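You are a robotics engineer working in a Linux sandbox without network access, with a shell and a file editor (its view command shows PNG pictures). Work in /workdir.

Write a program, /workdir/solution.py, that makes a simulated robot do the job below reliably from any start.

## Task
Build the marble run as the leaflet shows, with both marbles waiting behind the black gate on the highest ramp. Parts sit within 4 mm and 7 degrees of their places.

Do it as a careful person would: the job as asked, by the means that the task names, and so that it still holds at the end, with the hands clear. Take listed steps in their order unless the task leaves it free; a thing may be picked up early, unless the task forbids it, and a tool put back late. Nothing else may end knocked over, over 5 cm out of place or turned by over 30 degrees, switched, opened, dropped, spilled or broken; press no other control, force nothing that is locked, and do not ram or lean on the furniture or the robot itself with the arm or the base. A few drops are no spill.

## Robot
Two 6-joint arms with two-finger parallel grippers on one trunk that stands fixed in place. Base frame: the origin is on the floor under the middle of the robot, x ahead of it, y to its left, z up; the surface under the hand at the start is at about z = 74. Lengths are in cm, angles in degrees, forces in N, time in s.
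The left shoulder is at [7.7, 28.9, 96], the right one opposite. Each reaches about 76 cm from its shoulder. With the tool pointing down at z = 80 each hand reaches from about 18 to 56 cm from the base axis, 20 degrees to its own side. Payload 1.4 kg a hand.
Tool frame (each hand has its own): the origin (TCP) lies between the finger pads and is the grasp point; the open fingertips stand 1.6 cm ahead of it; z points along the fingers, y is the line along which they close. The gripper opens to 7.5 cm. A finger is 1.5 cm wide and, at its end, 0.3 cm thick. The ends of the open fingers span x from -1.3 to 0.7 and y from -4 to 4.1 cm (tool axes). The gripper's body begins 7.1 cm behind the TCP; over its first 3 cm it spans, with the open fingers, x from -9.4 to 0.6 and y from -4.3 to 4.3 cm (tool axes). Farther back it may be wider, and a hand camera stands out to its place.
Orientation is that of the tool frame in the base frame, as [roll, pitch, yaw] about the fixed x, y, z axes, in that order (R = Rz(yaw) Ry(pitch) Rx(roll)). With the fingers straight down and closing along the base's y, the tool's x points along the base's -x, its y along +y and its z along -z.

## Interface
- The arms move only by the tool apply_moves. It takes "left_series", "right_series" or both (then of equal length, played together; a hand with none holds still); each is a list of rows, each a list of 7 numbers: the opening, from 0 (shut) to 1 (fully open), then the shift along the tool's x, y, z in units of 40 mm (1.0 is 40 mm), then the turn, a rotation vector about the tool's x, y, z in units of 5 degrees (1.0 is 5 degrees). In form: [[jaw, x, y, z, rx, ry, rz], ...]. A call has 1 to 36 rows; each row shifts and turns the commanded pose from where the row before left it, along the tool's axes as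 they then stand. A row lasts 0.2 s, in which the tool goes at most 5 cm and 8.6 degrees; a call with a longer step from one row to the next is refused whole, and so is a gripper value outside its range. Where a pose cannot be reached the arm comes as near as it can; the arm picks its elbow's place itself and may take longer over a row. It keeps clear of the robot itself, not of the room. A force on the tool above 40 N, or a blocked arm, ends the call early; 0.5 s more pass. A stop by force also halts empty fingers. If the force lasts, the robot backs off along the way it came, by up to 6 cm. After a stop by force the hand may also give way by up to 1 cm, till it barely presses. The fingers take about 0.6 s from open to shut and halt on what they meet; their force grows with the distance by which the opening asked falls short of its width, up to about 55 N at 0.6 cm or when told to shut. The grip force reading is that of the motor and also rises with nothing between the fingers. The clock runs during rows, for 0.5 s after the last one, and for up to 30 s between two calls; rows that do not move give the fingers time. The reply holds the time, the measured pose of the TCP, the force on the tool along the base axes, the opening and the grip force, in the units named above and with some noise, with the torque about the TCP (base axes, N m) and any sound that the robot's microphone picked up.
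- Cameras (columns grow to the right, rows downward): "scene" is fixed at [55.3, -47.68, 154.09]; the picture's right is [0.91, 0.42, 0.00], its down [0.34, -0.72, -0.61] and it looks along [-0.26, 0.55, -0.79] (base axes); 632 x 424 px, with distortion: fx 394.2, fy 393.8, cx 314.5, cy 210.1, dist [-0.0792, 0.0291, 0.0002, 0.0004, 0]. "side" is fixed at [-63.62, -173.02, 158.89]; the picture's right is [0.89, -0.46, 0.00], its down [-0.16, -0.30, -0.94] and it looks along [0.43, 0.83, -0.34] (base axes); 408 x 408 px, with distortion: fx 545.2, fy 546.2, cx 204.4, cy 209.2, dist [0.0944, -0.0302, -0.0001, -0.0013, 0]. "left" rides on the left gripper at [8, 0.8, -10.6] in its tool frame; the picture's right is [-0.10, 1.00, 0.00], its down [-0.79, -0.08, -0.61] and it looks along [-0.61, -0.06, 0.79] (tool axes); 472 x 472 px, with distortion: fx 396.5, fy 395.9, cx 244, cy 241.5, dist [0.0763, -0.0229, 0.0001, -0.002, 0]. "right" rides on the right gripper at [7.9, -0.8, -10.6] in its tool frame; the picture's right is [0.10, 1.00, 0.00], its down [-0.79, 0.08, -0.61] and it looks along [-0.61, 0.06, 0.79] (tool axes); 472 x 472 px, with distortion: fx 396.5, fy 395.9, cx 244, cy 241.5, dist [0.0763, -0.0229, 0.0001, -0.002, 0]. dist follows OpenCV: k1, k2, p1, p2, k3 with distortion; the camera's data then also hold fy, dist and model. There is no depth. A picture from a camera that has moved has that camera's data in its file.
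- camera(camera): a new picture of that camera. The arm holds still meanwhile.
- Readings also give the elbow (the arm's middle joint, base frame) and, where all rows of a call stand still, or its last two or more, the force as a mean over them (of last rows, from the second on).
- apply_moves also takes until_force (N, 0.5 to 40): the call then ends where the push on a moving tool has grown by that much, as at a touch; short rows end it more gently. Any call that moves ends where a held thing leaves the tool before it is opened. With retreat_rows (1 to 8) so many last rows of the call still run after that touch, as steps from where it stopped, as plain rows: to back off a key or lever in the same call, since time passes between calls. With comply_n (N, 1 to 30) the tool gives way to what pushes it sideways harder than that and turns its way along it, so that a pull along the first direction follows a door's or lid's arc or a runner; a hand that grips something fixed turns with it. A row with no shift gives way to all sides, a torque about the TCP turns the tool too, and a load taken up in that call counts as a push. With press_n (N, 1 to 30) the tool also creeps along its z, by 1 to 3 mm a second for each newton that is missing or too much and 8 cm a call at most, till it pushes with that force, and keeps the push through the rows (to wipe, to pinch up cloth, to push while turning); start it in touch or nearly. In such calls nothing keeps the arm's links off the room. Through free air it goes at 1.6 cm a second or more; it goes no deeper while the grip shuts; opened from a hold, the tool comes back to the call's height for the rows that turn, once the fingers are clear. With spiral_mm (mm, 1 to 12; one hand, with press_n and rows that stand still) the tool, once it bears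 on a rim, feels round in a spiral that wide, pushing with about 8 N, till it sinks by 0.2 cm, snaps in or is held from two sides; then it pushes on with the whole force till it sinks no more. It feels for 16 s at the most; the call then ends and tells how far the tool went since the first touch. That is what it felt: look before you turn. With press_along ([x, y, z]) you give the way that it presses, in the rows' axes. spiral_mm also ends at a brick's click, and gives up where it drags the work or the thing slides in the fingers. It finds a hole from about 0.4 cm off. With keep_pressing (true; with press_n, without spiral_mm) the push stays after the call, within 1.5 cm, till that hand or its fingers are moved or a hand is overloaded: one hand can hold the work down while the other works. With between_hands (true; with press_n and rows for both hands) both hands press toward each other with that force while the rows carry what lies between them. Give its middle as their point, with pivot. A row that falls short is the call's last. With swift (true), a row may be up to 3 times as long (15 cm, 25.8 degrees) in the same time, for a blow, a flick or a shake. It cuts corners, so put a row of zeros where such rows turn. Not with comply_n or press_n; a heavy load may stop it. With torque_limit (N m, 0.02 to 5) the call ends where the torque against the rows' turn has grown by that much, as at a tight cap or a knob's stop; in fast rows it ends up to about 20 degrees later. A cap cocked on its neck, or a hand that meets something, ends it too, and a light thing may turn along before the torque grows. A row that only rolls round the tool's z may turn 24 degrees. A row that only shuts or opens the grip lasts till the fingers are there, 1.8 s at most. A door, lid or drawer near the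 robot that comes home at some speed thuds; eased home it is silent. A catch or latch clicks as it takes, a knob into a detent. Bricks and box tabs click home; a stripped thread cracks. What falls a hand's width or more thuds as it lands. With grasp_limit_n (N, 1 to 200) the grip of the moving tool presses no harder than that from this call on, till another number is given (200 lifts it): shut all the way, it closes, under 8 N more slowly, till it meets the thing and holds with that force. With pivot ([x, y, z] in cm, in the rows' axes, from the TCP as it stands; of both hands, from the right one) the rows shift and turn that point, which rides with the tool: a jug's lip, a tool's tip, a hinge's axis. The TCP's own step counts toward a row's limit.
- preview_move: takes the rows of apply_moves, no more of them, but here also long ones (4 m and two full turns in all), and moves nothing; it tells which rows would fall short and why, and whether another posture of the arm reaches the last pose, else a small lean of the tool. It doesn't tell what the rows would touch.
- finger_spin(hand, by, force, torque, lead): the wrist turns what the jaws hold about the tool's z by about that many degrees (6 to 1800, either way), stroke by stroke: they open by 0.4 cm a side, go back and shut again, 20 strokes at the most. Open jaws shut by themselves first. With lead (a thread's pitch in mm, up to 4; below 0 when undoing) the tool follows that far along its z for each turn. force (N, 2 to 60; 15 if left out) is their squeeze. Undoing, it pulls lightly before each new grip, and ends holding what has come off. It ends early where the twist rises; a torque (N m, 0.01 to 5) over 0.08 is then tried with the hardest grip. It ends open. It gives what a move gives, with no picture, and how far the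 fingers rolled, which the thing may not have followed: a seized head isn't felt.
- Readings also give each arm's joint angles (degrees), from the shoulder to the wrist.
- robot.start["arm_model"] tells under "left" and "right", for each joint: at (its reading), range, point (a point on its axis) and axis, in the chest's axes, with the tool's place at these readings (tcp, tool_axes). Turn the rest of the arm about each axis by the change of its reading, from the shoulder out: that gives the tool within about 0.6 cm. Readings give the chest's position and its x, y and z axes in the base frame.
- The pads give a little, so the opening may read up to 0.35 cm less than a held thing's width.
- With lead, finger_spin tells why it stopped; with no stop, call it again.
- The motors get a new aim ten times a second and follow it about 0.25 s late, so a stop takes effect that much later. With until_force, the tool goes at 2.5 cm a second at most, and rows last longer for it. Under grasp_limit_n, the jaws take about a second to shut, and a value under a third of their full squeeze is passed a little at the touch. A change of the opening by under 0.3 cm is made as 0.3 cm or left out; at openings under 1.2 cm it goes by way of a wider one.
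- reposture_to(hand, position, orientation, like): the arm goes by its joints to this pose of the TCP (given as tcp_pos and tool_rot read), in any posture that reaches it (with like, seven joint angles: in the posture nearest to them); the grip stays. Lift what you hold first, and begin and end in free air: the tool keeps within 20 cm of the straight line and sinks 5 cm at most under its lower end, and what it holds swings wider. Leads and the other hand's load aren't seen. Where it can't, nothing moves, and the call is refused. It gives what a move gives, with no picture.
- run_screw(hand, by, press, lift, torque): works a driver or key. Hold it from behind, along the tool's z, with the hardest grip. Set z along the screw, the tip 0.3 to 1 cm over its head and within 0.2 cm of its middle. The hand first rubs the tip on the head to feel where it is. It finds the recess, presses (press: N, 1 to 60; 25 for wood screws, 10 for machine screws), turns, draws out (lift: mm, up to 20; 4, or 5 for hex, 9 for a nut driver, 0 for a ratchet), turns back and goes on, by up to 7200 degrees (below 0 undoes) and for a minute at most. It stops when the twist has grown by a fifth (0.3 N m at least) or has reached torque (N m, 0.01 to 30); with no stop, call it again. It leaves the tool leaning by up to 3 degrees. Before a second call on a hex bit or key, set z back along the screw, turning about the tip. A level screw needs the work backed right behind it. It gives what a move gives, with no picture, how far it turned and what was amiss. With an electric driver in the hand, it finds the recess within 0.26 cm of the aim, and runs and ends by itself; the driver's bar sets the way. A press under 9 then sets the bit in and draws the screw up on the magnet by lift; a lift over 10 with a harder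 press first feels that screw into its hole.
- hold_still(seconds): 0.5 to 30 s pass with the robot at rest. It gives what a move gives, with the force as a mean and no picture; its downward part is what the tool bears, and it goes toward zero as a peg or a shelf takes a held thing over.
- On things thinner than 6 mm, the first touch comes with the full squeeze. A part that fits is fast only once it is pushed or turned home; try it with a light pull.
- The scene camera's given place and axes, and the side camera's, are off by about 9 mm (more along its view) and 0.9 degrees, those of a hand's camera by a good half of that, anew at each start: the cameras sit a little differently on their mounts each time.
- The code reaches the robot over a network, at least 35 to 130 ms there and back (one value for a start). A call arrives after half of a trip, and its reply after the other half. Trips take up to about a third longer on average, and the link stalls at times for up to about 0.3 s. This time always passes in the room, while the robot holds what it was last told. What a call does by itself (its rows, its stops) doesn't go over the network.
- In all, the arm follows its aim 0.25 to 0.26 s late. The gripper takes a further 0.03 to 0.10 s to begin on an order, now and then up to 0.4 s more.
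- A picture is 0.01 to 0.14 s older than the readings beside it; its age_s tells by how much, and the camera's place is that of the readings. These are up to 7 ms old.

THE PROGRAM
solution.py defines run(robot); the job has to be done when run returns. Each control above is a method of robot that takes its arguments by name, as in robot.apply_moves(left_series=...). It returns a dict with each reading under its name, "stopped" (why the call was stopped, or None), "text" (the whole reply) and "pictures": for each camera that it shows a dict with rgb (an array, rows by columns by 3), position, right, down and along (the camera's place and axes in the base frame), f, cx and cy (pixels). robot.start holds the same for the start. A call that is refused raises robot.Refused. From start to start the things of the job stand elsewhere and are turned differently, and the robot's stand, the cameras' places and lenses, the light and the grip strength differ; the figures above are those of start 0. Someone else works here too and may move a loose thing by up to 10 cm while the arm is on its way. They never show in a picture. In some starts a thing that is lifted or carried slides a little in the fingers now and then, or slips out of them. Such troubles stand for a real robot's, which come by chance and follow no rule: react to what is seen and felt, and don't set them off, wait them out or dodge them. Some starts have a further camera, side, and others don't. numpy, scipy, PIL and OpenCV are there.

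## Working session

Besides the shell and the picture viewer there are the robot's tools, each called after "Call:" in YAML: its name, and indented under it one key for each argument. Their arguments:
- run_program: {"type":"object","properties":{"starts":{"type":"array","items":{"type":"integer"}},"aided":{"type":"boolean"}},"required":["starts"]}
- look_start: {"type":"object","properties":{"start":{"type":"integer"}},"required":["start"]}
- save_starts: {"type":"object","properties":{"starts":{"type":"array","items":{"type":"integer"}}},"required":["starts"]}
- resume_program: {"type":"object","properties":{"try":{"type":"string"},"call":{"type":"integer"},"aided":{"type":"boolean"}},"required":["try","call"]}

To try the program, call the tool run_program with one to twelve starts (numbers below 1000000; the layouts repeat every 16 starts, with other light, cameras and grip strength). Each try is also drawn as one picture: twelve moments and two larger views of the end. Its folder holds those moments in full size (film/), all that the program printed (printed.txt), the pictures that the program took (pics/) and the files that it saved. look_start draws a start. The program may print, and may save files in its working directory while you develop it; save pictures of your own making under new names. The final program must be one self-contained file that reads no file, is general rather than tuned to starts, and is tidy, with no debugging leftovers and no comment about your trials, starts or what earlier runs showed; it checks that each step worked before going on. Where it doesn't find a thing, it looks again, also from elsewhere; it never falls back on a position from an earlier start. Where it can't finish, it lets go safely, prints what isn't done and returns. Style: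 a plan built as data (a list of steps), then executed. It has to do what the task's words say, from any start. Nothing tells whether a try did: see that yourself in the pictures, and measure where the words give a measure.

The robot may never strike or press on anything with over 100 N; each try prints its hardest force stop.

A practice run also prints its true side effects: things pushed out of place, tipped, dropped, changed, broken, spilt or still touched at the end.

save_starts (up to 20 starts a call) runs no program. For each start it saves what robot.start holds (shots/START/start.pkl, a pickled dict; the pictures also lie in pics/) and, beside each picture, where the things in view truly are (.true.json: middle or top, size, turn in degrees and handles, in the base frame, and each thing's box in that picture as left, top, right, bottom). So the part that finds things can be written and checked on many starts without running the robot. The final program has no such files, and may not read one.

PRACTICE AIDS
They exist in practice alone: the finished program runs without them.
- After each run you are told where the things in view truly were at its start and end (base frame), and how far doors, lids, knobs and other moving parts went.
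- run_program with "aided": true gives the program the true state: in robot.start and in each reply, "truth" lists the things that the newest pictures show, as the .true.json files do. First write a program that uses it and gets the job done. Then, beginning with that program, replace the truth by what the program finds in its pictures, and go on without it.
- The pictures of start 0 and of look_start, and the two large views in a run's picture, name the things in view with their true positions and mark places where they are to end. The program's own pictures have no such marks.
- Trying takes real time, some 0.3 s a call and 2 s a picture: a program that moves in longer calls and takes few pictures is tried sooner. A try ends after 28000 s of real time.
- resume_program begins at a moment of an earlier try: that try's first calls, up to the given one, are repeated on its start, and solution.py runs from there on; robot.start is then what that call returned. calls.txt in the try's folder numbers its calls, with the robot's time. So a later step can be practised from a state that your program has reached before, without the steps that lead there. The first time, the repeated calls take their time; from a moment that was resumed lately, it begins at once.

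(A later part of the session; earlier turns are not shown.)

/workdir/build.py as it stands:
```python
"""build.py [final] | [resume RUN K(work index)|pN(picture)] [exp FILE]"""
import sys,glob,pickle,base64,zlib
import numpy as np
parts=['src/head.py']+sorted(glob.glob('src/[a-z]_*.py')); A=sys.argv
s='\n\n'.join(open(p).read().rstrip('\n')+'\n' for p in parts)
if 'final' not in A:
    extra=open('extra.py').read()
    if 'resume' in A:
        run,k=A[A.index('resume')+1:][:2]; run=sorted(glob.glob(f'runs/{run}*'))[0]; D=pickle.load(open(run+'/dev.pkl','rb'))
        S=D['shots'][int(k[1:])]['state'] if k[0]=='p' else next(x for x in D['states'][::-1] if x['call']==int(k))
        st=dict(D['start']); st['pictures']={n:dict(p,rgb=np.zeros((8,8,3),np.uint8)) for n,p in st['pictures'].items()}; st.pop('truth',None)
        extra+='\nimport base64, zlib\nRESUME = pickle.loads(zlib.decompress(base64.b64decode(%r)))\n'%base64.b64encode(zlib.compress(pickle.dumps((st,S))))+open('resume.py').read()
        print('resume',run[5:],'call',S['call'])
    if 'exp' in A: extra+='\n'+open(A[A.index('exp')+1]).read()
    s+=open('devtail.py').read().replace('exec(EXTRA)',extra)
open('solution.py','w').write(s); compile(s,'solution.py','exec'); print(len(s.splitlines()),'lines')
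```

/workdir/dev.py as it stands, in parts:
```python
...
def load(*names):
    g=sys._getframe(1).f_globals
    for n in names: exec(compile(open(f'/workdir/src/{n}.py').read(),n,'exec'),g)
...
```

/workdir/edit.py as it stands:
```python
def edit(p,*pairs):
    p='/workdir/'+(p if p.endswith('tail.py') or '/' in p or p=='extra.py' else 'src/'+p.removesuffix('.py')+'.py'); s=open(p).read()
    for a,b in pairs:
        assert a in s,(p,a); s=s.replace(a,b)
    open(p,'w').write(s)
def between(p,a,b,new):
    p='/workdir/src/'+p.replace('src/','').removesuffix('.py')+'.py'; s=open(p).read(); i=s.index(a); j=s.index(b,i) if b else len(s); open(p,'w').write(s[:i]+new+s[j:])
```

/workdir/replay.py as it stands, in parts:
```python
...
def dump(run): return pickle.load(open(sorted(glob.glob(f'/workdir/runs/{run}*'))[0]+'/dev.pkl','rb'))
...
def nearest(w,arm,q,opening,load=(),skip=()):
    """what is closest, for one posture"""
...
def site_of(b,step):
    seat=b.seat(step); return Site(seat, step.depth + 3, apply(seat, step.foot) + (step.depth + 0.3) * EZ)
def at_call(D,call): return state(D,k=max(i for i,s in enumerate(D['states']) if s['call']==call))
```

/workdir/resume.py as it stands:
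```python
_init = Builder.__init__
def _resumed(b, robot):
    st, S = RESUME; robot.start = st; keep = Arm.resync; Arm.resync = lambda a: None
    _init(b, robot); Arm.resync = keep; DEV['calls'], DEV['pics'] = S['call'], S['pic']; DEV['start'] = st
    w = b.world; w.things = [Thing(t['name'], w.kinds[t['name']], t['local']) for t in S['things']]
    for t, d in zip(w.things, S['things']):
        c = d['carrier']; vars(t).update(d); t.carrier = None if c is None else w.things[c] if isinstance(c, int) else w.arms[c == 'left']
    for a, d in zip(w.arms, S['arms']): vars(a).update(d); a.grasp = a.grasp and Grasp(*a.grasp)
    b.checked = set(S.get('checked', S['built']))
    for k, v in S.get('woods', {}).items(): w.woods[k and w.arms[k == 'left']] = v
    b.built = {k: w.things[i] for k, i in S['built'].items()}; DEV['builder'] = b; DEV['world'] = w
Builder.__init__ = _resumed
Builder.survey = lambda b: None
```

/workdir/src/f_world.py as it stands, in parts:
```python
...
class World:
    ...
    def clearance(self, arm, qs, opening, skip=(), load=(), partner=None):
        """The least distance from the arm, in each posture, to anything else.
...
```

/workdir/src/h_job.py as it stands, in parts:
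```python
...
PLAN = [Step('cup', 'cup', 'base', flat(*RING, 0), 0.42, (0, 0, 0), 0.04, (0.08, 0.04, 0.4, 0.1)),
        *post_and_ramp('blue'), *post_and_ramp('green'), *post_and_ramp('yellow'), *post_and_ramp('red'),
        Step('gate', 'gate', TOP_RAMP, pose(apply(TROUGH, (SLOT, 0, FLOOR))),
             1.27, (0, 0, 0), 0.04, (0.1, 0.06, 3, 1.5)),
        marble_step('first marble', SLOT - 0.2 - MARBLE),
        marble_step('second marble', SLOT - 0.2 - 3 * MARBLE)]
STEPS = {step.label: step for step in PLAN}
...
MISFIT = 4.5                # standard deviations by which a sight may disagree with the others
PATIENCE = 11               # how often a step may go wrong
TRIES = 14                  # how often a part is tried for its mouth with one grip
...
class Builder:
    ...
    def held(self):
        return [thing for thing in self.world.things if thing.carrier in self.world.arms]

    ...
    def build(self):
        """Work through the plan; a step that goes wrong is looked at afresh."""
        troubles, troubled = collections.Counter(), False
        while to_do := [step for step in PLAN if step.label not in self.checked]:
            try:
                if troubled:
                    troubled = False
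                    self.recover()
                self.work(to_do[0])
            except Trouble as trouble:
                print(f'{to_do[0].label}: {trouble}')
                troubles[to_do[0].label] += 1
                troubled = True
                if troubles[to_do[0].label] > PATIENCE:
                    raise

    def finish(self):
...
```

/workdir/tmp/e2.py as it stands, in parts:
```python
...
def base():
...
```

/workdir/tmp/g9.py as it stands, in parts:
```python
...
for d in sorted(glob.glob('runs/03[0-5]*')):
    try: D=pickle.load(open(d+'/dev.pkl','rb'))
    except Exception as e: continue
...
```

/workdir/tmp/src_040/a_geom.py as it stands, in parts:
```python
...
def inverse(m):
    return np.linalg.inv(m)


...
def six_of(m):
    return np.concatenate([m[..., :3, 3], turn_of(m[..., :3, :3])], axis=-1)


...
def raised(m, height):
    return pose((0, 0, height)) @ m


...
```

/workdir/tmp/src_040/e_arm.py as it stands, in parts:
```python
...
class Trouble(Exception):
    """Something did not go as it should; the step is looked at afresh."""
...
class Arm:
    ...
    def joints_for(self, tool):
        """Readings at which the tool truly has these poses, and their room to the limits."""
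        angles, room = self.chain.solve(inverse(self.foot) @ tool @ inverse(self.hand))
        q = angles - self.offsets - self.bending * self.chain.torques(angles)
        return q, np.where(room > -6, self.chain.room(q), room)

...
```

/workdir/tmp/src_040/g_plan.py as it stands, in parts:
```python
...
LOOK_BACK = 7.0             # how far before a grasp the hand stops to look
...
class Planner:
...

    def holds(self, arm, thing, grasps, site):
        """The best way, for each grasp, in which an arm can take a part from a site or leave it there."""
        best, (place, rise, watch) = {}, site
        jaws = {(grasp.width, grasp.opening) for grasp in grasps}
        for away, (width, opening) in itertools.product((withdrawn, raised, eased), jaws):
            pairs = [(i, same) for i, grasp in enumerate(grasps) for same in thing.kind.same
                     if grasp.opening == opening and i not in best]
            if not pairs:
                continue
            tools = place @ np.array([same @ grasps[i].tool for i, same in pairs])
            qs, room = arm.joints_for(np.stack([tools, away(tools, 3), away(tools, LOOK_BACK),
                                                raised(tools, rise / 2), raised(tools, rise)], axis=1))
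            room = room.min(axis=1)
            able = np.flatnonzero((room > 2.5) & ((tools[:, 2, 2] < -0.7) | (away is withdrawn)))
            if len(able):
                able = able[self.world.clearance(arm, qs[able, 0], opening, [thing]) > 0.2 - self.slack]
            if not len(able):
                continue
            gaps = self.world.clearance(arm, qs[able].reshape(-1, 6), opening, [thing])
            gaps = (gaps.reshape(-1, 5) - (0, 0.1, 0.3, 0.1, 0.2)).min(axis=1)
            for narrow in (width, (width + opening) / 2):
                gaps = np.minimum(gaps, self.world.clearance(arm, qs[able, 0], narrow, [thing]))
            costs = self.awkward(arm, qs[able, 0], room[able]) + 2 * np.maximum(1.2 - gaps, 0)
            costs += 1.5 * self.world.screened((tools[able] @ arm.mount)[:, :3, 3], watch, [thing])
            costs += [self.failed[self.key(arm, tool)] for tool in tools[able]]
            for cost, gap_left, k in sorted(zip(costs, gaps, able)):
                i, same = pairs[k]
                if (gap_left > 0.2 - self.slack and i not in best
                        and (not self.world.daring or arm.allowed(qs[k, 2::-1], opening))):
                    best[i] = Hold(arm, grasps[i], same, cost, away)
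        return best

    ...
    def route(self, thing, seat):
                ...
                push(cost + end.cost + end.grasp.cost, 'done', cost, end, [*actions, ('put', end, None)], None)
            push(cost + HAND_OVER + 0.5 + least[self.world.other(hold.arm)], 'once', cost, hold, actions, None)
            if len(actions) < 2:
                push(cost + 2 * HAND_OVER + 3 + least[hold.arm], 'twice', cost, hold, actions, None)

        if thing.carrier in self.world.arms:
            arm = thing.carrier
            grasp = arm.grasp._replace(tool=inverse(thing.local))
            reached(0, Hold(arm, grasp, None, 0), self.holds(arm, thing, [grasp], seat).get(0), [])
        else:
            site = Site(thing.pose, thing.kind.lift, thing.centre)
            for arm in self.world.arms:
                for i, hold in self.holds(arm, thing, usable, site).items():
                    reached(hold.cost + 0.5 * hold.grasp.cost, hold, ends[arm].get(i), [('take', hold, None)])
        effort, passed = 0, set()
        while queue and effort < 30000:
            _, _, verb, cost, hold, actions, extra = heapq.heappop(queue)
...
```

View /workdir/runs/042_start117/film.png

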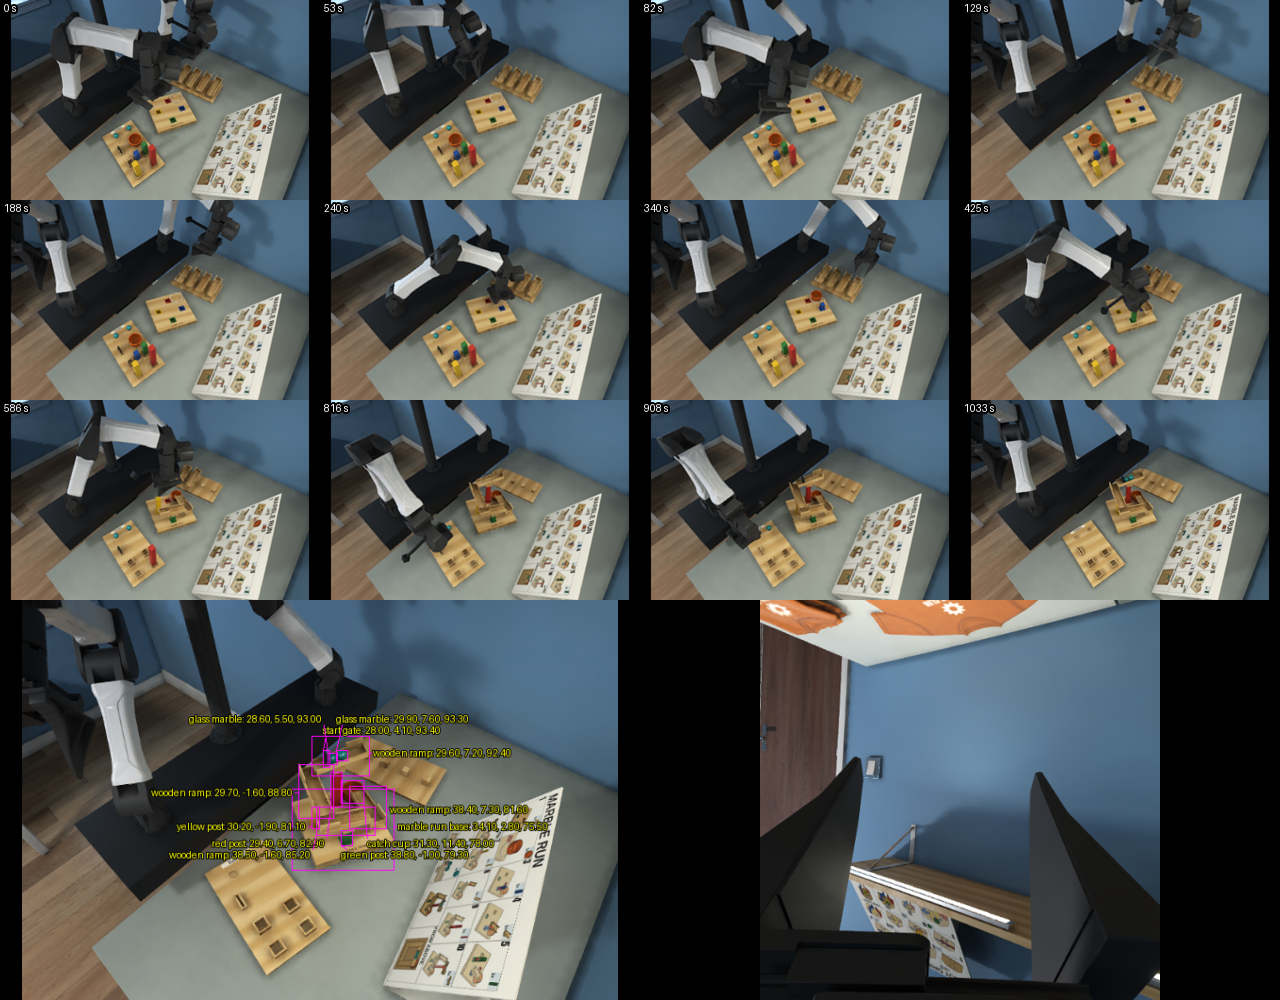

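```bash
cd /workdir && cat > score.py <<'E'
"""score.py RUN...: end errors (mm, deg) from the last truths of aided runs; with '-' from compact lines on stdin:
   id | bx by byaw | cup x y z | posts x y z (any order) | ramps x y z yaw | gate x y z yaw | marbles x y z"""
import sys,glob,pickle,numpy as np
NOM={'cup':[(6,6.6,78.0,None)],'post':[(6,-1,77.5,None),(-1,-6,79.3,None),(-6,1,81.1,None),(1,6,82.9,None)],
     'ramp':[(6,-1.6,81.6,90),(-1.6,-6,85.2,0),(-6,1.6,88.8,-90),(1.6,6,92.4,180)],'gate':[(-1.84,6,93.4,0)],'marble':[(-0.4,6,93.0,None),(2.08,6,93.35,None)]}
def report(tag,base,things):
    a=np.radians(base[2]); R=np.array([[np.cos(a),np.sin(a)],[-np.sin(a),np.cos(a)]]); out=[]; worst=0
    for k,noms in NOM.items():
        e=[]
        for n in noms:
            c=[(np.linalg.norm(np.r_[R@(np.array(t[:2])-base[:2]),t[2]]-n[:3]),t) for t in things.get(k,[])]
            if not c: e.append('?'); continue
            d,t=min(c,key=lambda x:x[0]); s='%.1f'%(10*d); worst=max(worst,d)
            if n[3] is not None: s+='/%.0f'%abs((t[3]-base[2]-n[3]+90)%180-90 if k=='gate' else (t[3]-base[2]-n[3]+180)%360-180)
            if len(t)>4 and k not in('marble',) and t[4]>1: s+='t%d'%t[4]
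            e.append(s)
        out.append(k+' '+' '.join(e))
    print(tag,'| '.join(out),'WORST %.1f'%(10*worst))
if sys.argv[1]=='-':
    for l in sys.stdin:
        p=[x.split() for x in l.split('|')]; f=lambda x,n:np.array(x,float).reshape(-1,n).tolist()
        report(p[0][0],np.array(p[1],float),dict(cup=f(p[2],3),post=f(p[3],3),ramp=f(p[4],4),gate=f(p[5],4),marble=f(p[6],3)))
else:
  for r in sys.argv[1:]:
    for d in sorted(glob.glob(f'/workdir/runs/{r}*')):
        D=pickle.load(open(d+'/dev.pkl','rb')); things={}; base=None
        for n in sorted(D['shots'])[::-1][:8]:
            new={}
            for t in D['shots'][n]['truth']:
                k=t['name'].split()[-1]
                if k=='base' and base is None: base=np.r_[t['centre'][:2],t['yaw']]
                if k in NOM and all(np.linalg.norm(np.array(o[:3])-t['centre'])>1.5 for o in things.get(k,[])): new.setdefault(k,[]).append([*t['centre'],t['yaw'],t['tilt']])
            for k in new: things.setdefault(k,[]).extend(new[k])
        report(d.split('/')[-1],base,things)
E
python3 score.py 042 041 038_start112 038_start114; ./lg 042_start116 | cut -c1-170 | grep -v "loose\|grip\|held by" | sed -n 1,60p
```

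```text
042_start116 cup 1.3| post 0.1 0.1 1.1 1.5| ramp 0.4/0 0.4/1 1.4/0 1.4/0| gate 1.3/0t4| marble 3.6 2.6 WORST 3.6
042_start117 cup 1.3| post 0.7 0.7 0.3 0.3| ramp 1.3/0 0.1/0 0.1/0 1.0/0| gate 1.1/0t4| marble 1.1 0.7 WORST 1.3
042_start119 cup 0.3| post 0.5 0.9 0.5 0.8| ramp 0.2/0 0.2/0 0.2/0 0.2/0| gate 0.7/0t4| marble 0.8 4.2 WORST 4.2
042_start121 cup 0.9| post 0.2 0.9 0.8 0.8| ramp 0.7/0 0.7/0 0.7/0 0.7/1| gate 1.6/1t4| marble 3.3 2.7 WORST 3.3
042_start123 cup 0.3| post 0.5 0.5 0.5 1.1| ramp 0.8/0 0.6/1 0.8/0 0.8/0| gate 1.2/0t4| marble 3.5 3.1 WORST 3.5
042_start125 cup 0.9| post 0.4 0.4 0.4 0.4| ramp 0.6/0 0.6/0 0.4/1 0.6/0| gate 0.9/0t4| marble 1.1 1.8 WORST 1.8
041_start126 cup 1.5| post 0.9 0.1 0.9 0.1| ramp 1.1/0 0.7/0 0.3/0 0.3/0| gate 0.6/0t4| marble 2.5 0.7 WORST 2.5
038_start112 cup 0.8| post 0.2 0.2 0.2 0.2| ramp 0.3/0 0.3/0 0.3/1 0.3/0| gate 0.2/0t4| marble 3.0 0.8 WORST 3.0
038_start114 cup 0.7| post 0.2t180 0.2 0.2 0.2| ramp 0.5/0 0.5/0 0.5/0 0.5/1| gate 1.2/1t4| marble 1.3 2.4 WORST 2.4
[39c 15p 44s] WORK cup
[43c 17p 60s] route cup [36.17 -32.04 76.32] ['take right 1.5 [-. . 2.3] [.3 . -1.]', 'put right 1.5 [-. . 2.3] [.3 . -1.]']
[53c 20p 62s] WORK cup
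[53c 20p 63s] route cup [35.95 -31.95 80.69] ['put right 1.4 [. . 2.3] [.3 . -1.]']
[62c 23p 64s] lined up h 1.03 [-.01 .01 .27 .14 .23] bias [-. . .] TRUE [6.04 6.8 2.4] yaw 78 tilt 1 err [-.09 .02 .03]
[66c 24p 64s] pressed to -.58: h .02 F [-1.2 .2 .3] slid [-. -. .] TRUE [6.11 6.68 1.4] yaw 78 tilt 0 err [-.12 .01 .02]
[66c 24p 64s] entered h .02 TRUE [6.11 6.68 1.4] yaw 78 tilt 0 err [-.12 .01 .02]
[69c 25p 65s] CHECK cup right .80/399/0.7 .68/138/0.9 .69/132/0.8 [-.03 .09 . .08 -.07 .] TRUE [6.11 6.68 1.4] yaw 78 tilt 0 err [-.11 -.08 .]
[69c 25p 65s] WORK blue post
[69c 25p 65s] route blue post [42.25 -39.88 77.94] ['take right 1.3 [-.5 . 2.] [.6 . -.8]', 'put right 1.2 [-.5 . 2.] [.6 . -.8]']
[79c 28p 66s] WORK blue post
[79c 28p 67s] route blue post [42.34 -40.06 82.55] ['put right 1.2 [-.4 -. 2.] [.6 . -.8]']
[82c 29p 68s] side views 20 ray [.8 .31 -.52] [-. 25. 8.] [-. 23. 13.]
[100c 41p 71s] lined up h 2.86 [-.01 -.03 -.4 -.57 -.21] bias [. .02 .02] TRUE [6.03 -.6 3.8] yaw 0 tilt 1 err [-.07 -.05 -.02]
[105c 43p 72s] pressed to 1.10: h 1.26 F [-.9 -1. -.3] slid [.01 -.02 .02] TRUE [6. -1.01 2.2] yaw 0 tilt 0 err [.03 -.06 -.01]
[109c 45p 72s] pressed to -.40: h .00 F [-1.6 -.9 1.] slid [.01 -.02 .02] TRUE [6. -1.01 .9] yaw 0 tilt 0 err [.03 -.09 .03]
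[109c 45p 72s] entered h .00 TRUE [6. -1.01 .9] yaw 0 tilt 0 err [.03 -.09 .03]
[113c 46p 73s] CHECK blue post right .65/416/0.6 .75/93/0.7 .75/93/0.7 [-.01 -.06 -. .19 -.05 -.05] TRUE [6. -1.01 .9] yaw 0 tilt 0 err [. .01 -.]
[113c 46p 73s] WORK ramp on the blue post
[113c 46p 76s] route ramp [31.56 23.03 78.33] ['take left 2.4 [-5.1 . 4.5] [.6 . -.8]', 'put left 2.1 [-5.1 . 4.5] [.6 . -.8]']
[124c 49p 77s] WORK ramp on the blue post
[124c 49p 84s] route ramp [31.53 22.84 82.68] ['pass right 3.8 [. -.6 1.] [. 1. .3]', 'pass left 3.7 [-1.9 . 4.] [.6 . -.8]', 'put left 2.6 [-1.9 . 4.] [.6 . -.8]']
[145c 53p 87s] WORK ramp on the blue post
[145c 53p 88s] route ramp [36.57 10.68 108.27] ['pass left 3.7 [-1.9 . 4.] [.6 . -.8]', 'put left 2.6 [-1.9 . 4.] [.6 . -.8]']
[159c 57p 90s] WORK ramp on the blue post
[159c 57p 93s] route ramp [33.21 -8.96 100.83] ['pass right 3.9 [5. . 2.9] [-.8 . -.6]', 'pass left 3.6 [-1.9 . 4.] [.6 . -.8]', 'put left 2.6 [-1.9 . 4.] [.6 . -.8]']
[176c 61p 96s] WORK ramp on the blue post
[176c 61p 96s] route ramp [27.62 8.59 99.91] ['pass left 3.6 [-1.9 . 4.] [.6 . -.8]', 'put left 2.6 [-1.9 . 4.] [.6 . -.8]']
[189c 65p 98s] WORK ramp on the blue post
[189c 65p 101s] route ramp [32.72 12.85 97.63] ['pass right 3.9 [5. . 2.9] [-.8 . -.6]', 'pass left 3.6 [-1.9 . 4.] [.6 . -.8]', 'put left 2.6 [-1.9 . 4.] [.6 . -.8]']
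[203c 69p 103s] WORK ramp on the blue post
[203c 69p 104s] route ramp [27.95 8.96 100.34] ['pass left 3.6 [-1.9 . 4.] [.6 . -.8]', 'put left 2.6 [-1.9 . 4.] [.6 . -.8]']
[217c 73p 106s] WORK ramp on the blue post
[217c 73p 109s] route ramp [32.64 12.65 97.73] ['pass right 3.9 [5. . 2.9] [-.8 . -.6]', 'pass left 3.6 [-1.9 . 4.] [.6 . -.8]', 'put left 2.6 [-1.9 . 4.] [.6 . -.8]']
[229c 77p 111s] WORK ramp on the blue post
[229c 77p 111s] route ramp [28.21 9.06 100.43] ['pass left 3.6 [-1.9 . 4.] [.6 . -.8]', 'put left 2.6 [-1.9 . 4.] [.6 . -.8]']
[242c 81p 113s] WORK ramp on the blue post
[242c 81p 117s] route ramp [32.36 12.96 98.05] ['pass right 3.9 [5. . 2.9] [-.8 . -.6]', 'pass left 3.6 [-1.9 . 4.] [.6 . -.8]', 'put left 2.6 [-1.9 . 4.] [.6 . -.8]']
[254c 85p 119s] WORK ramp on the blue post
[254c 85p 119s] route ramp [28.16 8.89 100.52] ['pass left 3.6 [-1.9 . 4.] [.6 . -.8]', 'put left 2.6 [-1.9 . 4.] [.6 . -.8]']
[267c 89p 121s] WORK ramp on the blue post
[267c 89p 124s] route ramp [32.44 13.14 97.83] ['pass right 3.9 [5. . 2.9] [-.8 . -.6]', 'pass left 3.6 [-1.9 . 4.] [.6 . -.8]', 'put left 2.6 [-1.9 . 4.] [.6 . -.8]']
[280c 92p 126s] resync left
[282c 93p 126s] WORK ramp on the blue post
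[282c 93p 127s] route ramp [28.11 9.02 100.69] ['pass left 3.6 [-1.9 . 4.] [.6 . -.8]', 'put left 2.6 [-1.9 . 4.] [.6 . -.8]']
[295c 97p 129s] WORK ramp on the blue post
[295c 97p 132s] route ramp [32.35 12.66 97.39] ['pass right 3.9 [5. . 2.9] [-.8 . -.6]', 'pass left 3.6 [-1.9 . 4.] [.6 . -.8]', 'put left 2.6 [-1.9 . 4.] [.6 . -.8]']
[307c 101p 134s] WORK ramp on the blue post
[307c 101p 135s] route ramp [28.01 8.94 100.25] ['pass left 3.6 [-1.9 . 4.] [.6 . -.8]', 'put left 2.6 [-1.9 . 4.] [.6 . -.8]']
[319c 104p 137s] resync right
[321c 105p 137s] WORK ramp on the blue post
[321c 105p 137s] route ramp [32.3 12.79 97.32] ['put left 2.6 [-1.8 -. 4.] [.6 -. -.8]']
[333c 110p 140s] lined up h 3.22 [.03 -.03 .37 -1.31 -.39] bias [. . .] TRUE [6.25 -1.52 8.2] yaw 90 tilt 2 err [.01 -. -.02]
[337c 111p 140s] pressed to 1.10: h 1.93 F [-3.3 7.4 -1.3] slid [. -. .] TRUE [6.12 -1.58 6.9] yaw 89 tilt 1 err [.09 . -.04]
[337c 111p 140s] entered h 1.93 TRUE [6.12 -1.58 6.9] yaw 89 tilt 1 err [.09 . -.04]
[338c 111p 140s] resync left
[340c 112p 141s] side views 0 ray [.19 .12 -.98]
[340c 112p 141s] TROUBLE no free way for the right arm
[347c 116p 143s] lined up h 2.72 [-.04 -.01 .01 -.22 .03] bias [-. . .] TRUE [6.15 -1.48 7.7] yaw 89 tilt 1 err [.03 -.05 -.03]
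[351c 117p 144s] pressed to 1.10: h 1.56 F [-1.3 5.8 -.2] slid [-. . -.] TRUE [6.12 -1.58 6.5] yaw 89 tilt 1 err [-.01 .02 .01]
```

```bash
cd /workdir && cat > tmp/c5.py <<'E'
from replay import *
D=dump('042_start116')
for call in (124,159,189,217,321):
    b=at_call(D,call); w=b.world; t=b.held()[0]; arm=t.carrier; step=STEPS['ramp on the blue post']; place,rise,watch=site_of(b,step)
    for nm,g in (('actual',inverse(t.local)),('nominal',arm.grasp.tool)):
        tools=(place@g)[None]; away=withdrawn
        qs,room=arm.joints_for(np.stack([tools,away(tools,3),away(tools,LOOK_BACK),raised(tools,rise/2),raised(tools,rise)],axis=1))
        print(call,nm,room[0].round(1),w.clearance(arm,qs[0],arm.grasp.opening,[t]).round(2),nearest(w,arm,qs[0,0],arm.grasp.opening,skip=[t])[0][:2], six_of(inverse(arm.grasp.tool)@g).round(2))
E
python3 tmp/c5.py
```

```text
124 actual [4.  2.9 0.7 3.3 2.2] [2.64 2.9  3.3  3.51 3.89] [(2.6, 'blue post hand'), (3.6, 'stand')] [-0.13  0.01  0.13  0.3   0.   -0.12]
124 nominal [4.5 3.4 1.2 3.7 2.5] [2.64 2.9  3.3  3.51 3.89] [(2.6, 'blue post hand'), (3.6, 'stand')] [-0.  0.  0.  0. -0.  0.]
159 actual [4.3 3.4 1.4 3.5 2.4] [1.55 3.37 5.16 3.1  5.65] [(1.5, 'blue post hand'), (4.3, 'base hand')] [ 0.12  0.01 -0.15  0.37 -1.07 -0.32]
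159 nominal [5.  4.2 2.3 4.3 3.2] [1.56 3.19 4.65 2.92 5.47] [(1.6, 'blue post hand'), (4.2, 'base hand')] [ 0.  0.  0.  0. -0.  0.]
189 actual [3.9 3.  1.  3.1 2. ] [1.54 3.33 5.42 3.04 5.59] [(1.5, 'blue post hand'), (4.3, 'base hand')] [ 0.08  0.01 -0.13  0.54 -2.12 -0.52]
189 nominal [5.  4.2 2.3 4.3 3.2] [1.56 3.19 4.65 2.92 5.47] [(1.6, 'blue post hand'), (4.2, 'base hand')] [ 0.  0.  0.  0. -0.  0.]
217 actual [4.4 3.5 1.6 3.6 2.5] [1.53 3.33 5.22 3.05 5.6 ] [(1.5, 'blue post hand'), (4.3, 'base hand')] [ 0.09  0.03 -0.12  0.21 -1.48 -0.44]
217 nominal [5.  4.2 2.3 4.3 3.2] [1.56 3.19 4.65 2.92 5.47] [(1.6, 'blue post hand'), (4.2, 'base hand')] [ 0.  0.  0.  0. -0.  0.]
321 actual [5.  4.2 2.3 4.3 3.2] [1.54 3.18 4.75 2.91 5.46] [(1.5, 'blue post hand'), (4.2, 'base hand')] [ 0.08  0.02  0.08 -0.02 -0.01 -0.12]
321 nominal [5.  4.2 2.3 4.3 3.2] [1.56 3.19 4.65 2.92 5.47] [(1.6, 'blue post hand'), (4.2, 'base hand')] [ 0.  0.  0.  0. -0.  0.]
```

```bash
cd /workdir && grep -l "left the tool" runs/*/log.txt; grep -h "left the tool" runs/*/log.txt | cut -c1-200 | head; grep -c "not where it was" runs/*/log.txt | grep -v ":0"; cat > tmp/c6.py <<'E'
# jumps of things between consecutive truths while no hand is near
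from dev import *
for d in sorted(glob.glob('/workdir/runs/0[34]*')):
    try: D=pickle.load(open(d+'/dev.pkl','rb'))
    except Exception: continue
    if not D.get('shots'): continue
    last={}; ev=[]
    for n,S in D['shots'].items():
        for t in S['truth']:
            nm=t['name']
            if 'ramp' == nm.split()[-1] or 'glass' in nm or 'centre' not in t: continue
            c=np.array(t['centre'])
            if nm in last and np.linalg.norm(c-last[nm][0])>1.0 and abs(c[2]-last[nm][0][2])<0.1 and ('board' in nm or 'run' in nm or np.linalg.norm(c-last[nm][0])<11): ev.append((nm,last[nm][1],n,(c-last[nm][0]).round(1).tolist()))
            last[nm]=(c,n)
    if ev: print(d.split('/')[-1],ev[:4])
E
python3 tmp/c6.py | cut -c1-300
```

```text
runs/026_start6/log.txt
runs/031_start11/log.txt
[254c 84p 57s] STOP apply_moves stopped in row 6 (left hand): the held thing left the tool; the commanded pose is now the measured one t: 527.6 | left_tcp_pos: [50.62, 18.75, 88.87] | left_tool_rot: [
[255c 84p 57s] TROUBLE the left arm was stopped: stopped in row 6 (left hand): the held thing left the tool; the commanded pose is now the measured one
[212c 75p 88s] STOP apply_moves stopped in row 7 (right hand): the held thing left the tool; the commanded pose is now the measured one t: 489.8 | left_tcp_pos: [19.14, 41.89, 120.39] | left_tool_rot:
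[213c 75p 88s] TROUBLE the right arm was stopped: stopped in row 7 (right hand): the held thing left the tool; the commanded pose is now the measured one
runs/012_start0/log.txt:2
runs/017_start0/log.txt:6
runs/018_start0/log.txt:2
runs/025_start1/log.txt:1
runs/025_start2/log.txt:3
runs/026_start4/log.txt:4
runs/031_start1/log.txt:1
runs/031_start11/log.txt:9
runs/031_start6/log.txt:1
runs/034_start15/log.txt:1
runs/035_start14/log.txt:2
runs/038_start112/log.txt:1
runs/038_start114/log.txt:1
runs/040_start126/log.txt:11
runs/041_start126/log.txt:1
031_start1 [('marble run base', 12, 13, [7.8, -1.7, 0.0])]
031_start11 [('red post', 75, 76, [0.1, 1.2, 0.0]), ('red post', 119, 120, [-1.4, 3.2, 0.1])]
031_start6 [('catch cup', 14, 15, [1.1, -2.8, 0.0])]
033_start15 [('start gate', 335, 336, [0.9, 0.8, -0.1])]
034_start15 [('start gate', 312, 313, [0.5, 0.9, 0.0]), ('marble run base', 425, 426, [-2.5, 0.3, 0.0]), ('catch cup', 425, 426, [-1.6, 2.4, 0.0]), ('red post', 425, 426, [-2.7, 1.9, 0.0])]
035_start14 [('catch cup', 20, 21, [-2.9, -0.9, 0.0])]
038_start126 [('yellow post', 228, 229, [0.5, 0.9, 0.0]), ('yellow post', 268, 269, [0.5, 0.9, 0.0])]
```

```bash
cd /workdir && cat > tmp/e2.py <<'E'
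from edit import *
edit('g_plan',
('''    def holds(self, arm, thing, grasps, site):
        """The best way, for each grasp, in which an arm can take a part from a site or leave it there."""
        best, (place, rise, watch) = {}, site
''','''    def holds(self, arm, thing, grasps, site, taken=False):
        """The best way, for each grasp, in which an arm can take a part from a site or leave it there.

        A grasp never comes out quite as planned, so less is asked of one that is already taken.
        """
        best, (place, rise, watch) = {}, site
        least_room, least_gap = (0.8, 0.05 - self.slack) if taken else (2.5, 0.2 - self.slack)
'''),
("able = np.flatnonzero((room > 2.5) &","able = np.flatnonzero((room > least_room) &"),
("opening, [thing]) > 0.2 - self.slack]","opening, [thing]) > least_gap]"),
("""                if (gap_left > 0.2 - self.slack and i not in best
""","""                if (gap_left > least_gap and i not in best
"""),
("self.holds(arm, thing, [grasp], seat).get(0), [])","self.holds(arm, thing, [grasp], seat, True).get(0), [])"))
edit('h_job',
("PATIENCE = 11               # how often a step may go wrong","PATIENCE = 70               # how many actions a step may take; one that goes wrong counts fourfold"),
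("""        troubles, troubled = collections.Counter(), False
        while to_do := [step for step in PLAN if step.label not in self.checked]:
            try:
""","""        effort, troubled = collections.Counter(), False
        while to_do := [step for step in PLAN if step.label not in self.checked]:
            effort[to_do[0].label] += 4 if troubled else 1
            if effort[to_do[0].label] > PATIENCE:
                raise Trouble(f'the {to_do[0].label} cannot be put in its place')
            try:
"""),
("""                troubles[to_do[0].label] += 1
                troubled = True
                if troubles[to_do[0].label] > PATIENCE:
                    raise
""","""                troubled = True
"""))
E
python3 tmp/e2.py && python3 build.py
```

```text
2821 lines
```

Call:
run_program:
  starts: [129,130,131,134,136,138,142,143]
  aided: true

```text
start 129: the program ran to its end; ended at 1105 s after 515 calls; force stops 0; side effects: none; picture: runs/043_start129/film.png
truly, at the start (base frame, cm): marble run base middle [38.0, 2.0, 75.5], turned 46.0 degrees; catch cup middle [35.7, -20.8, 76.3], turned -91.0 degrees; red post middle [49.2, -20.6, 83.2], turned -91.0 degrees; wooden ramp middle [32.4, 27.8, 78.4], turned -90.0 degrees; yellow post middle [49.0, -28.1, 81.4], turned -91.0 degrees; wooden ramp middle [38.8, 27.8, 78.4], turned -90.0 degrees; green post middle [43.2, -20.5, 79.6], turned -91.0 degrees; wooden ramp middle [45.2, 27.8, 78.4], turned -90.0 degrees; blue post middle [43.0, -28.0, 77.8], turned -91.0 degrees; wooden ramp middle [51.6, 27.8, 78.4], turned -90.0 degrees; start gate middle [35.5, -28.8, 76.7], turned -91.0 degrees; glass marble middle [27.6, -16.6, 76.1], turned 42.0 degrees; glass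 marble middle [28.2, -26.7, 76.3], turned -91.0 degrees; post board middle [38.1, -24.4, 75.1], turned -91.0 degrees; ramp board middle [41.2, 27.8, 75.6], turned -90.0 degrees
truly, at the end (base frame, cm): marble run base middle [38.0, 2.0, 75.5], turned 46.0 degrees; catch cup middle [37.5, 11.0, 78.0], turned -46.0 degrees; red post middle [34.4, 6.9, 82.9], turned -44.0 degrees; wooden ramp middle [43.3, 5.2, 81.6], turned 136.0 degrees; yellow post middle [33.1, -1.6, 81.1], turned 46.0 degrees; wooden ramp middle [41.2, -3.3, 85.2], turned 46.0 degrees; green post middle [41.6, -2.9, 79.3], turned -44.0 degrees; wooden ramp middle [32.7, -1.2, 88.8], turned -44.0 degrees; blue post middle [42.9, 5.6, 77.5], turned -44.0 degrees; wooden ramp middle [34.8, 7.3, 92.4], turned -134.0 degrees; start gate middle [32.4, 4.8, 93.4], turned 46.0 degrees; glass marble middle [35.2, 7.6, 93.3], turned -5.0 degrees; glass marble middle [33.2, 6.1, 93.0], turned -1.0 degrees
The marble run is built.
[515c 206p 205s] end, robot time 1105.0

start 130: the program ran to its end; ended at 986 s after 433 calls; force stops 0; side effects: none; picture: runs/043_start130/film.png
truly, at the start (base frame, cm): marble run base middle [44.0, 4.0, 75.5], turned 153.0 degrees; catch cup middle [41.0, -21.9, 76.3], turned -90.0 degrees; red post middle [54.5, -21.4, 83.2], turned -90.0 degrees; wooden ramp middle [34.5, 29.4, 78.4], turned -93.0 degrees; yellow post middle [54.5, -28.9, 81.4], turned -90.0 degrees; wooden ramp middle [40.9, 29.1, 78.4], turned -93.0 degrees; green post middle [48.5, -21.4, 79.6], turned -90.0 degrees; wooden ramp middle [47.2, 28.7, 78.4], turned -93.0 degrees; blue post middle [48.5, -28.9, 77.8], turned -90.0 degrees; wooden ramp middle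 [53.6, 28.4, 78.4], turned -93.0 degrees; start gate middle [41.0, -29.9, 76.7], turned -90.0 degrees; glass marble middle [29.3, -14.5, 75.2], turned 56.0 degrees; glass marble middle [33.7, -27.9, 76.3], turned -90.0 degrees; post board middle [43.5, -25.4, 75.1], turned -90.0 degrees; ramp board middle [43.3, 28.9, 75.6], turned -93.0 degrees
truly, at the end (base frame, cm): marble run base middle [44.0, 4.0, 75.5], turned 153.0 degrees; catch cup middle [35.6, 0.8, 78.0], turned -158.0 degrees; red post middle [40.4, -0.9, 82.9], turned -27.0 degrees; wooden ramp middle [39.4, 8.1, 81.6], turned -117.0 degrees; yellow post middle [48.9, 0.4, 81.1], turned -27.0 degrees; wooden ramp middle [48.2, 8.6, 85.2], turned 153.0 degrees; green post middle [47.6, 8.9, 79.3], turned -27.0 degrees; wooden ramp middle [48.6, -0.2, 88.8], turned 63.0 degrees; blue post middle [39.1, 7.6, 77.5], turned -117.0 degrees; wooden ramp middle [39.8, -0.6, 92.4], turned -27.0 degrees; start gate middle [42.9, -2.3, 93.4], turned -27.0 degrees; glass marble middle [39.4, -0.5, 93.3], turned 52.0 degrees; glass marble middle [41.5, -1.7, 93.0], turned 154.0 degrees
The marble run is built.
[433c 160p 168s] end, robot time 986.4

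start 131: the program ran to its end; ended at 1233 s after 544 calls; force stops 0; side effects: none; picture: runs/043_start131/film.png
truly, at the start (base frame, cm): marble run base middle [55.9, 5.6, 75.5], turned 66.0 degrees; catch cup middle [46.4, -21.9, 76.3], turned -89.0 degrees; red post middle [59.9, -21.2, 83.2], turned -89.0 degrees; wooden ramp middle [38.3, 30.0, 78.4], turned -88.0 degrees; yellow post middle [60.0, -28.7, 81.4], turned -89.0 degrees; wooden ramp middle [44.7, 30.3, 78.4], turned -88.0 degrees; green post middle [53.9, -21.3, 79.6], turned -89.0 degrees; wooden ramp middle [51.1, 30.5, 78.4], turned -88.0 degrees; blue post middle [54.0, -28.8, 77.8], turned -89.0 degrees; wooden ramp middle [57.5, 30.8, 78.4], turned -88.0 degrees; start gate middle [46.5, -29.9, 76.7], turned -89.0 degrees; glass marble middle [44.4, -14.0, 75.2], turned -144.0 degrees; glass marble middle [39.2, -28.0, 76.3], turned -89.0 degrees; ramp board middle [47.1, 30.4, 75.6], turned -88.0 degrees; post board middle [49.0, -25.4, 75.1], turned -89.0 degrees
truly, at the end (base frame, cm): marble run base middle [55.9, 5.6, 75.5], turned 66.0 degrees; catch cup middle [52.4, 13.9, 78.0], turned -68.0 degrees; red post middle [50.8, 9.0, 82.9], turned -24.0 degrees; wooden ramp middle [52.0, 0.8, 88.8], turned -24.0 degrees; yellow post middle [52.5, 0.5, 81.1], turned -24.0 degrees; wooden ramp middle [60.7, 1.7, 85.2], turned 65.0 degrees; green post middle [61.0, 2.2, 79.3], turned -25.0 degrees; wooden ramp middle [59.8, 10.4, 81.6], turned 156.0 degrees; blue post middle [59.3, 10.7, 77.5], turned 66.0 degrees; wooden ramp middle [51.1, 9.6, 92.4], turned -114.0 degrees; start gate middle [49.6, 6.4, 93.4], turned 66.0 degrees; glass marble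 middle [51.5, 9.8, 93.3], turned -146.0 degrees; glass marble middle [50.1, 7.8, 93.0], turned 56.0 degrees
The marble run is built.
[544c 208p 208s] end, robot time 1232.8

start 134: the program ran to its end; ended at 1124 s after 562 calls; force stops 0; side effects: none; picture: runs/043_start134/film.png
truly, at the start (base frame, cm): marble run base middle [41.9, -6.1, 75.5], turned -143.0 degrees; catch cup middle [42.0, -31.5, 76.3], turned -90.0 degrees; red post middle [55.5, -31.0, 83.2], turned -90.0 degrees; wooden ramp middle [36.4, 21.5, 78.4], turned -90.0 degrees; yellow post middle [55.5, -38.5, 81.4], turned -90.0 degrees; wooden ramp middle [42.8, 21.5, 78.4], turned -90.0 degrees; green post middle [49.5, -31.0, 79.6], turned -90.0 degrees; wooden ramp middle [49.2, 21.4, 78.4], turned -90.0 degrees; blue post middle [49.5, -38.5, 77.8], turned -90.0 degrees; wooden ramp middle [55.6, 21.4, 78.4], turned -90.0 degrees; start gate middle [42.0, -39.5, 76.7], turned -90.0 degrees; glass marble middle [32.3, -23.6, 75.2], turned 131.0 degrees; glass marble middle [36.1, -35.7, 76.1], turned -37.0 degrees; post board middle [44.5, -35.0, 75.1], turned -90.0 degrees; ramp board middle [45.2, 21.5, 75.6], turned -90.0 degrees
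truly, at the end (base frame, cm): marble run base middle [41.9, -6.1, 75.5], turned -143.0 degrees; catch cup middle [41.0, -15.1, 78.0], turned 52.0 degrees; red post middle [44.7, -11.5, 82.9], turned -143.0 degrees; wooden ramp middle [36.1, -8.5, 81.6], turned -53.0 degrees; yellow post middle [47.3, -3.3, 81.1], turned -53.0 degrees; wooden ramp middle [39.6, -0.4, 85.2], turned -142.0 degrees; green post middle [39.1, -0.8, 79.3], turned 37.0 degrees; wooden ramp middle [47.7, -3.8, 88.8], turned 127.0 degrees; blue post middle [36.5, -9.0, 77.5], turned -53.0 degrees; wooden ramp middle [44.2, -11.9, 92.4], turned 37.0 degrees; start gate middle [47.0, -9.8, 93.4], turned 37.0 degrees; glass marble middle [43.9, -12.2, 93.3], turned -58.0 degrees; glass marble middle [45.8, -10.7, 93.0], turned -89.0 degrees
The marble run is built.
[562c 236p 181s] end, robot time 1123.7

start 136: the program ran to its end; ended at 960 s after 427 calls; force stops 0; side effects: none; picture: runs/043_start136/film.png
truly, at the start (base frame, cm): marble run base middle [41.9, 6.5, 75.5], turned 164.0 degrees; catch cup middle [42.0, -21.5, 76.3], turned -90.0 degrees; red post middle [55.5, -21.0, 83.2], turned -90.0 degrees; wooden ramp middle [34.4, 29.2, 78.4], turned -91.0 degrees; yellow post middle [55.5, -28.5, 81.4], turned -90.0 degrees; wooden ramp middle [40.8, 29.2, 78.4], turned -91.0 degrees; green post middle [49.5, -21.0, 79.6], turned -90.0 degrees; wooden ramp middle [47.2, 29.1, 78.4], turned -91.0 degrees; blue post middle [46.3, -30.8, 77.8], turned 119.0 degrees; wooden ramp middle [53.6, 29.0, 78.4], turned -91.0 degrees; start gate middle [42.0, -29.5, 76.7], turned -90.0 degrees; glass marble middle [35.4, -11.7, 75.2], turned 10.0 degrees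; glass marble middle [34.7, -27.5, 76.3], turned -90.0 degrees; ramp board middle [43.2, 29.1, 75.6], turned -91.0 degrees; post board middle [44.5, -25.0, 75.1], turned -90.0 degrees
truly, at the end (base frame, cm): marble run base middle [41.9, 6.5, 75.5], turned 164.0 degrees; catch cup middle [34.3, 1.9, 78.0], turned -105.0 degrees; red post middle [39.3, 1.0, 82.9], turned -16.0 degrees; wooden ramp middle [36.6, 9.7, 81.6], turned -106.0 degrees; yellow post middle [47.4, 3.9, 81.1], turned -16.0 degrees; wooden ramp middle [45.1, 11.8, 85.2], turned 164.0 degrees; green post middle [44.5, 12.0, 79.3], turned -16.0 degrees; wooden ramp middle [38.7, 1.2, 92.4], turned -16.0 degrees; blue post middle [36.4, 9.1, 77.5], turned -16.0 degrees; wooden ramp middle [47.2, 3.3, 88.8], turned 74.0 degrees; start gate middle [42.0, 0.2, 93.4], turned -16.0 degrees; glass marble middle [38.3, 1.4, 93.3], turned 16.0 degrees; glass marble middle [40.6, 0.5, 93.0], turned 164.0 degrees
The marble run is built.
[427c 147p 145s] end, robot time 960.4

start 138: the program ran to its end; ended at 1010 s after 456 calls; force stops 0; side effects: none; picture: runs/043_start138/film.png
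truly, at the start (base frame, cm): marble run base middle [36.5, -6.6, 75.5], turned 151.0 degrees; catch cup middle [33.0, -29.3, 76.3], turned 46.0 degrees; red post middle [45.5, -31.0, 83.2], turned -90.0 degrees; wooden ramp middle [27.2, 22.1, 78.4], turned -94.0 degrees; yellow post middle [45.5, -38.5, 81.4], turned -90.0 degrees; wooden ramp middle [33.5, 21.6, 78.4], turned -94.0 degrees; green post middle [39.5, -31.0, 79.6], turned -90.0 degrees; wooden ramp middle [39.9, 21.2, 78.4], turned -94.0 degrees; blue post middle [36.4, -40.7, 77.8], turned -149.0 degrees; wooden ramp middle [46.3, 20.7, 78.4], turned -94.0 degrees; start gate middle [32.0, -39.5, 76.7], turned -90.0 degrees; glass marble middle [25.0, -23.2, 75.2], turned -8.0 degrees; glass marble middle [22.7, -35.7, 76.1], turned 11.0 degrees; ramp board middle [35.9, 21.5, 75.6], turned -94.0 degrees; post board middle [34.5, -35.0, 75.1], turned -90.0 degrees; marble run leaflet middle [68.2, -8.1, 87.3], turned -101.0 degrees
truly, at the end (base frame, cm): marble run base middle [36.5, -6.6, 75.5], turned 151.0 degrees; catch cup middle [28.0, -9.4, 78.0], turned -28.0 degrees; red post middle [32.7, -11.3, 82.9], turned 61.0 degrees; wooden ramp middle [32.0, -2.3, 81.6], turned -119.0 degrees; yellow post middle [41.2, -10.4, 81.1], turned -29.0 degrees; wooden ramp middle [40.8, -2.2, 85.2], turned 151.0 degrees; green post middle [40.3, -1.8, 79.3], turned -29.0 degrees; wooden ramp middle [40.9, -10.9, 88.8], turned 61.0 degrees; blue post middle [31.8, -2.8, 77.5], turned -29.0 degrees; wooden ramp middle [32.2, -11.0, 92.4], turned -29.0 degrees; start gate middle [35.2, -12.7, 93.4], turned -29.0 degrees; glass marble middle [31.8, -10.7, 93.3], turned 85.0 degrees; glass marble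 middle [34.0, -11.8, 93.0], turned 146.0 degrees
blue post: the blue post is not where it was
The marble run is built.
[456c 170p 162s] end, robot time 1010.1

start 142: the program ran to its end; ended at 464 s after 195 calls; force stops 0; side effects: mr post blue is still touched; picture: runs/043_start142/film.png
truly, at the start (base frame, cm): marble run base middle [47.4, 8.7, 75.5], turned -37.0 degrees; catch cup middle [41.8, -15.8, 76.3], turned -101.0 degrees; red post middle [55.1, -17.8, 83.2], turned -101.0 degrees; wooden ramp middle [35.9, 35.4, 78.4], turned -85.0 degrees; yellow post middle [53.7, -25.2, 81.4], turned -101.0 degrees; wooden ramp middle [42.3, 36.0, 78.4], turned -85.0 degrees; green post middle [49.2, -16.7, 79.6], turned -101.0 degrees; wooden ramp middle [48.6, 36.6, 78.4], turned -85.0 degrees; blue post middle [47.8, -24.1, 77.8], turned -101.0 degrees; wooden ramp middle [66.3, 40.2, 75.5], turned -88.0 degrees; start gate middle [40.3, -23.6, 76.7], turned -101.0 degrees; glass marble middle [36.7, -10.8, 76.1], turned -38.0 degrees; glass marble middle [34.6, -22.5, 76.1], turned 53.0 degrees; ramp board middle [44.7, 36.2, 75.6], turned -85.0 degrees; post board middle [43.6, -19.7, 75.1], turned -101.0 degrees
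truly, at the end (base frame, cm): marble run base middle [47.4, 8.7, 75.5], turned -37.0 degrees; catch cup middle [56.3, 10.3, 78.0], turned -63.0 degrees; red post middle [55.1, -17.8, 83.2], turned -101.0 degrees; wooden ramp middle [35.9, 35.4, 78.4], turned -85.0 degrees; yellow post middle [53.7, -25.2, 81.4], turned -101.0 degrees; wooden ramp middle [42.3, 36.0, 78.4], turned -85.0 degrees; green post middle [49.2, -16.7, 79.6], turned -101.0 degrees; wooden ramp middle [48.6, 36.6, 78.4], turned -85.0 degrees; blue post middle [19.2, -42.5, 118.8], turned -130.0 degrees; wooden ramp middle [66.3, 40.2, 75.5], turned -88.0 degrees; start gate middle [40.3, -23.6, 76.7], turned -101.0 degrees; glass marble middle [36.7, -10.8, 76.1], turned -38.0 degrees; glass marble middle [34.6, -22.5, 76.1], turned 53.0 degrees
blue post: the left arm was stopped: out of reach
blue post: the left arm was stopped: out of reach
blue post: the left arm was stopped: out of reach
blue post: the left arm was stopped: out of reach
blue post: the left arm was stopped: out of reach
blue post: the left arm was stopped: out of reach
blue post: the left arm was stopped: out of reach
blue post: the left arm was stopped: out of reach
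blue post: the left arm was stopped: out of reach
blue post: the left arm was stopped: out of reach
blue post: the left arm was stopped: out of reach
blue post: the left arm was stopped: out of reach
blue post: the left arm was stopped: out of reach
blue post: the left arm was stopped: out of reach
blue post: the left arm was stopped: out of reach
blue post: the left arm was stopped: out of reach
blue post: the left arm was stopped: out of reach
blue post: the left arm was stopped: out of reach
Giving up: the blue post cannot be put in its place
the left arm was stopped: out of reach
Not done: blue post, ramp on the blue post, green post, ramp on the green post, yellow post, ramp on the yellow post, red post, ramp on the red post, gate, first marble, second marble
[195c 57p 186s] end, robot time 464.4

start 143: the program ran to its end; ended at 1085 s after 525 calls; force stops 0; side effects: none; picture: runs/043_start143/film.png
truly, at the start (base frame, cm): marble run base middle [46.5, -4.5, 75.5], turned -81.0 degrees; catch cup middle [42.0, -28.5, 76.3], turned 104.0 degrees; red post middle [56.3, -27.6, 83.2], turned -92.0 degrees; wooden ramp middle [33.9, 20.7, 78.4], turned -77.0 degrees; yellow post middle [56.1, -35.1, 81.4], turned -92.0 degrees; wooden ramp middle [40.1, 22.2, 78.4], turned -77.0 degrees; green post middle [50.3, -27.4, 79.6], turned -92.0 degrees; wooden ramp middle [46.3, 23.6, 78.4], turned -77.0 degrees; blue post middle [50.1, -34.9, 77.8], turned -92.0 degrees; wooden ramp middle [52.6, 25.0, 78.4], turned -77.0 degrees; start gate middle [42.5, -35.7, 76.7], turned -92.0 degrees; glass marble middle [45.6, -20.1, 75.2], turned 151.0 degrees; glass marble middle [35.3, -33.4, 76.3], turned -92.0 degrees; post board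 middle [45.2, -31.2, 75.1], turned -92.0 degrees; ramp board middle [42.4, 22.7, 75.6], turned -77.0 degrees; marble run leaflet middle [72.1, 2.1, 87.3], turned -89.0 degrees
truly, at the end (base frame, cm): marble run base middle [46.5, -4.5, 75.5], turned -81.0 degrees; catch cup middle [54.0, -9.3, 78.0], turned -96.0 degrees; red post middle [52.6, -4.5, 82.9], turned -81.0 degrees; wooden ramp middle [52.7, -5.1, 92.4], turned 99.0 degrees; yellow post middle [46.5, 1.6, 81.1], turned -81.0 degrees; wooden ramp middle [47.2, 1.7, 88.8], turned -171.0 degrees; green post middle [40.5, -4.5, 79.3], turned -81.0 degrees; wooden ramp middle [40.4, -3.9, 85.2], turned -81.0 degrees; blue post middle [46.5, -10.6, 77.5], turned -81.0 degrees; wooden ramp middle [46.0, -10.7, 81.6], turned 9.0 degrees; start gate middle [52.2, -1.7, 93.4], turned -81.0 degrees; glass marble middle [53.1, -5.6, 93.3], turned 130.0 degrees; glass marble middle [52.7, -3.1, 93.0], turned 103.0 degrees
The marble run is built.
[525c 205p 177s] end, robot time 1085.2
```

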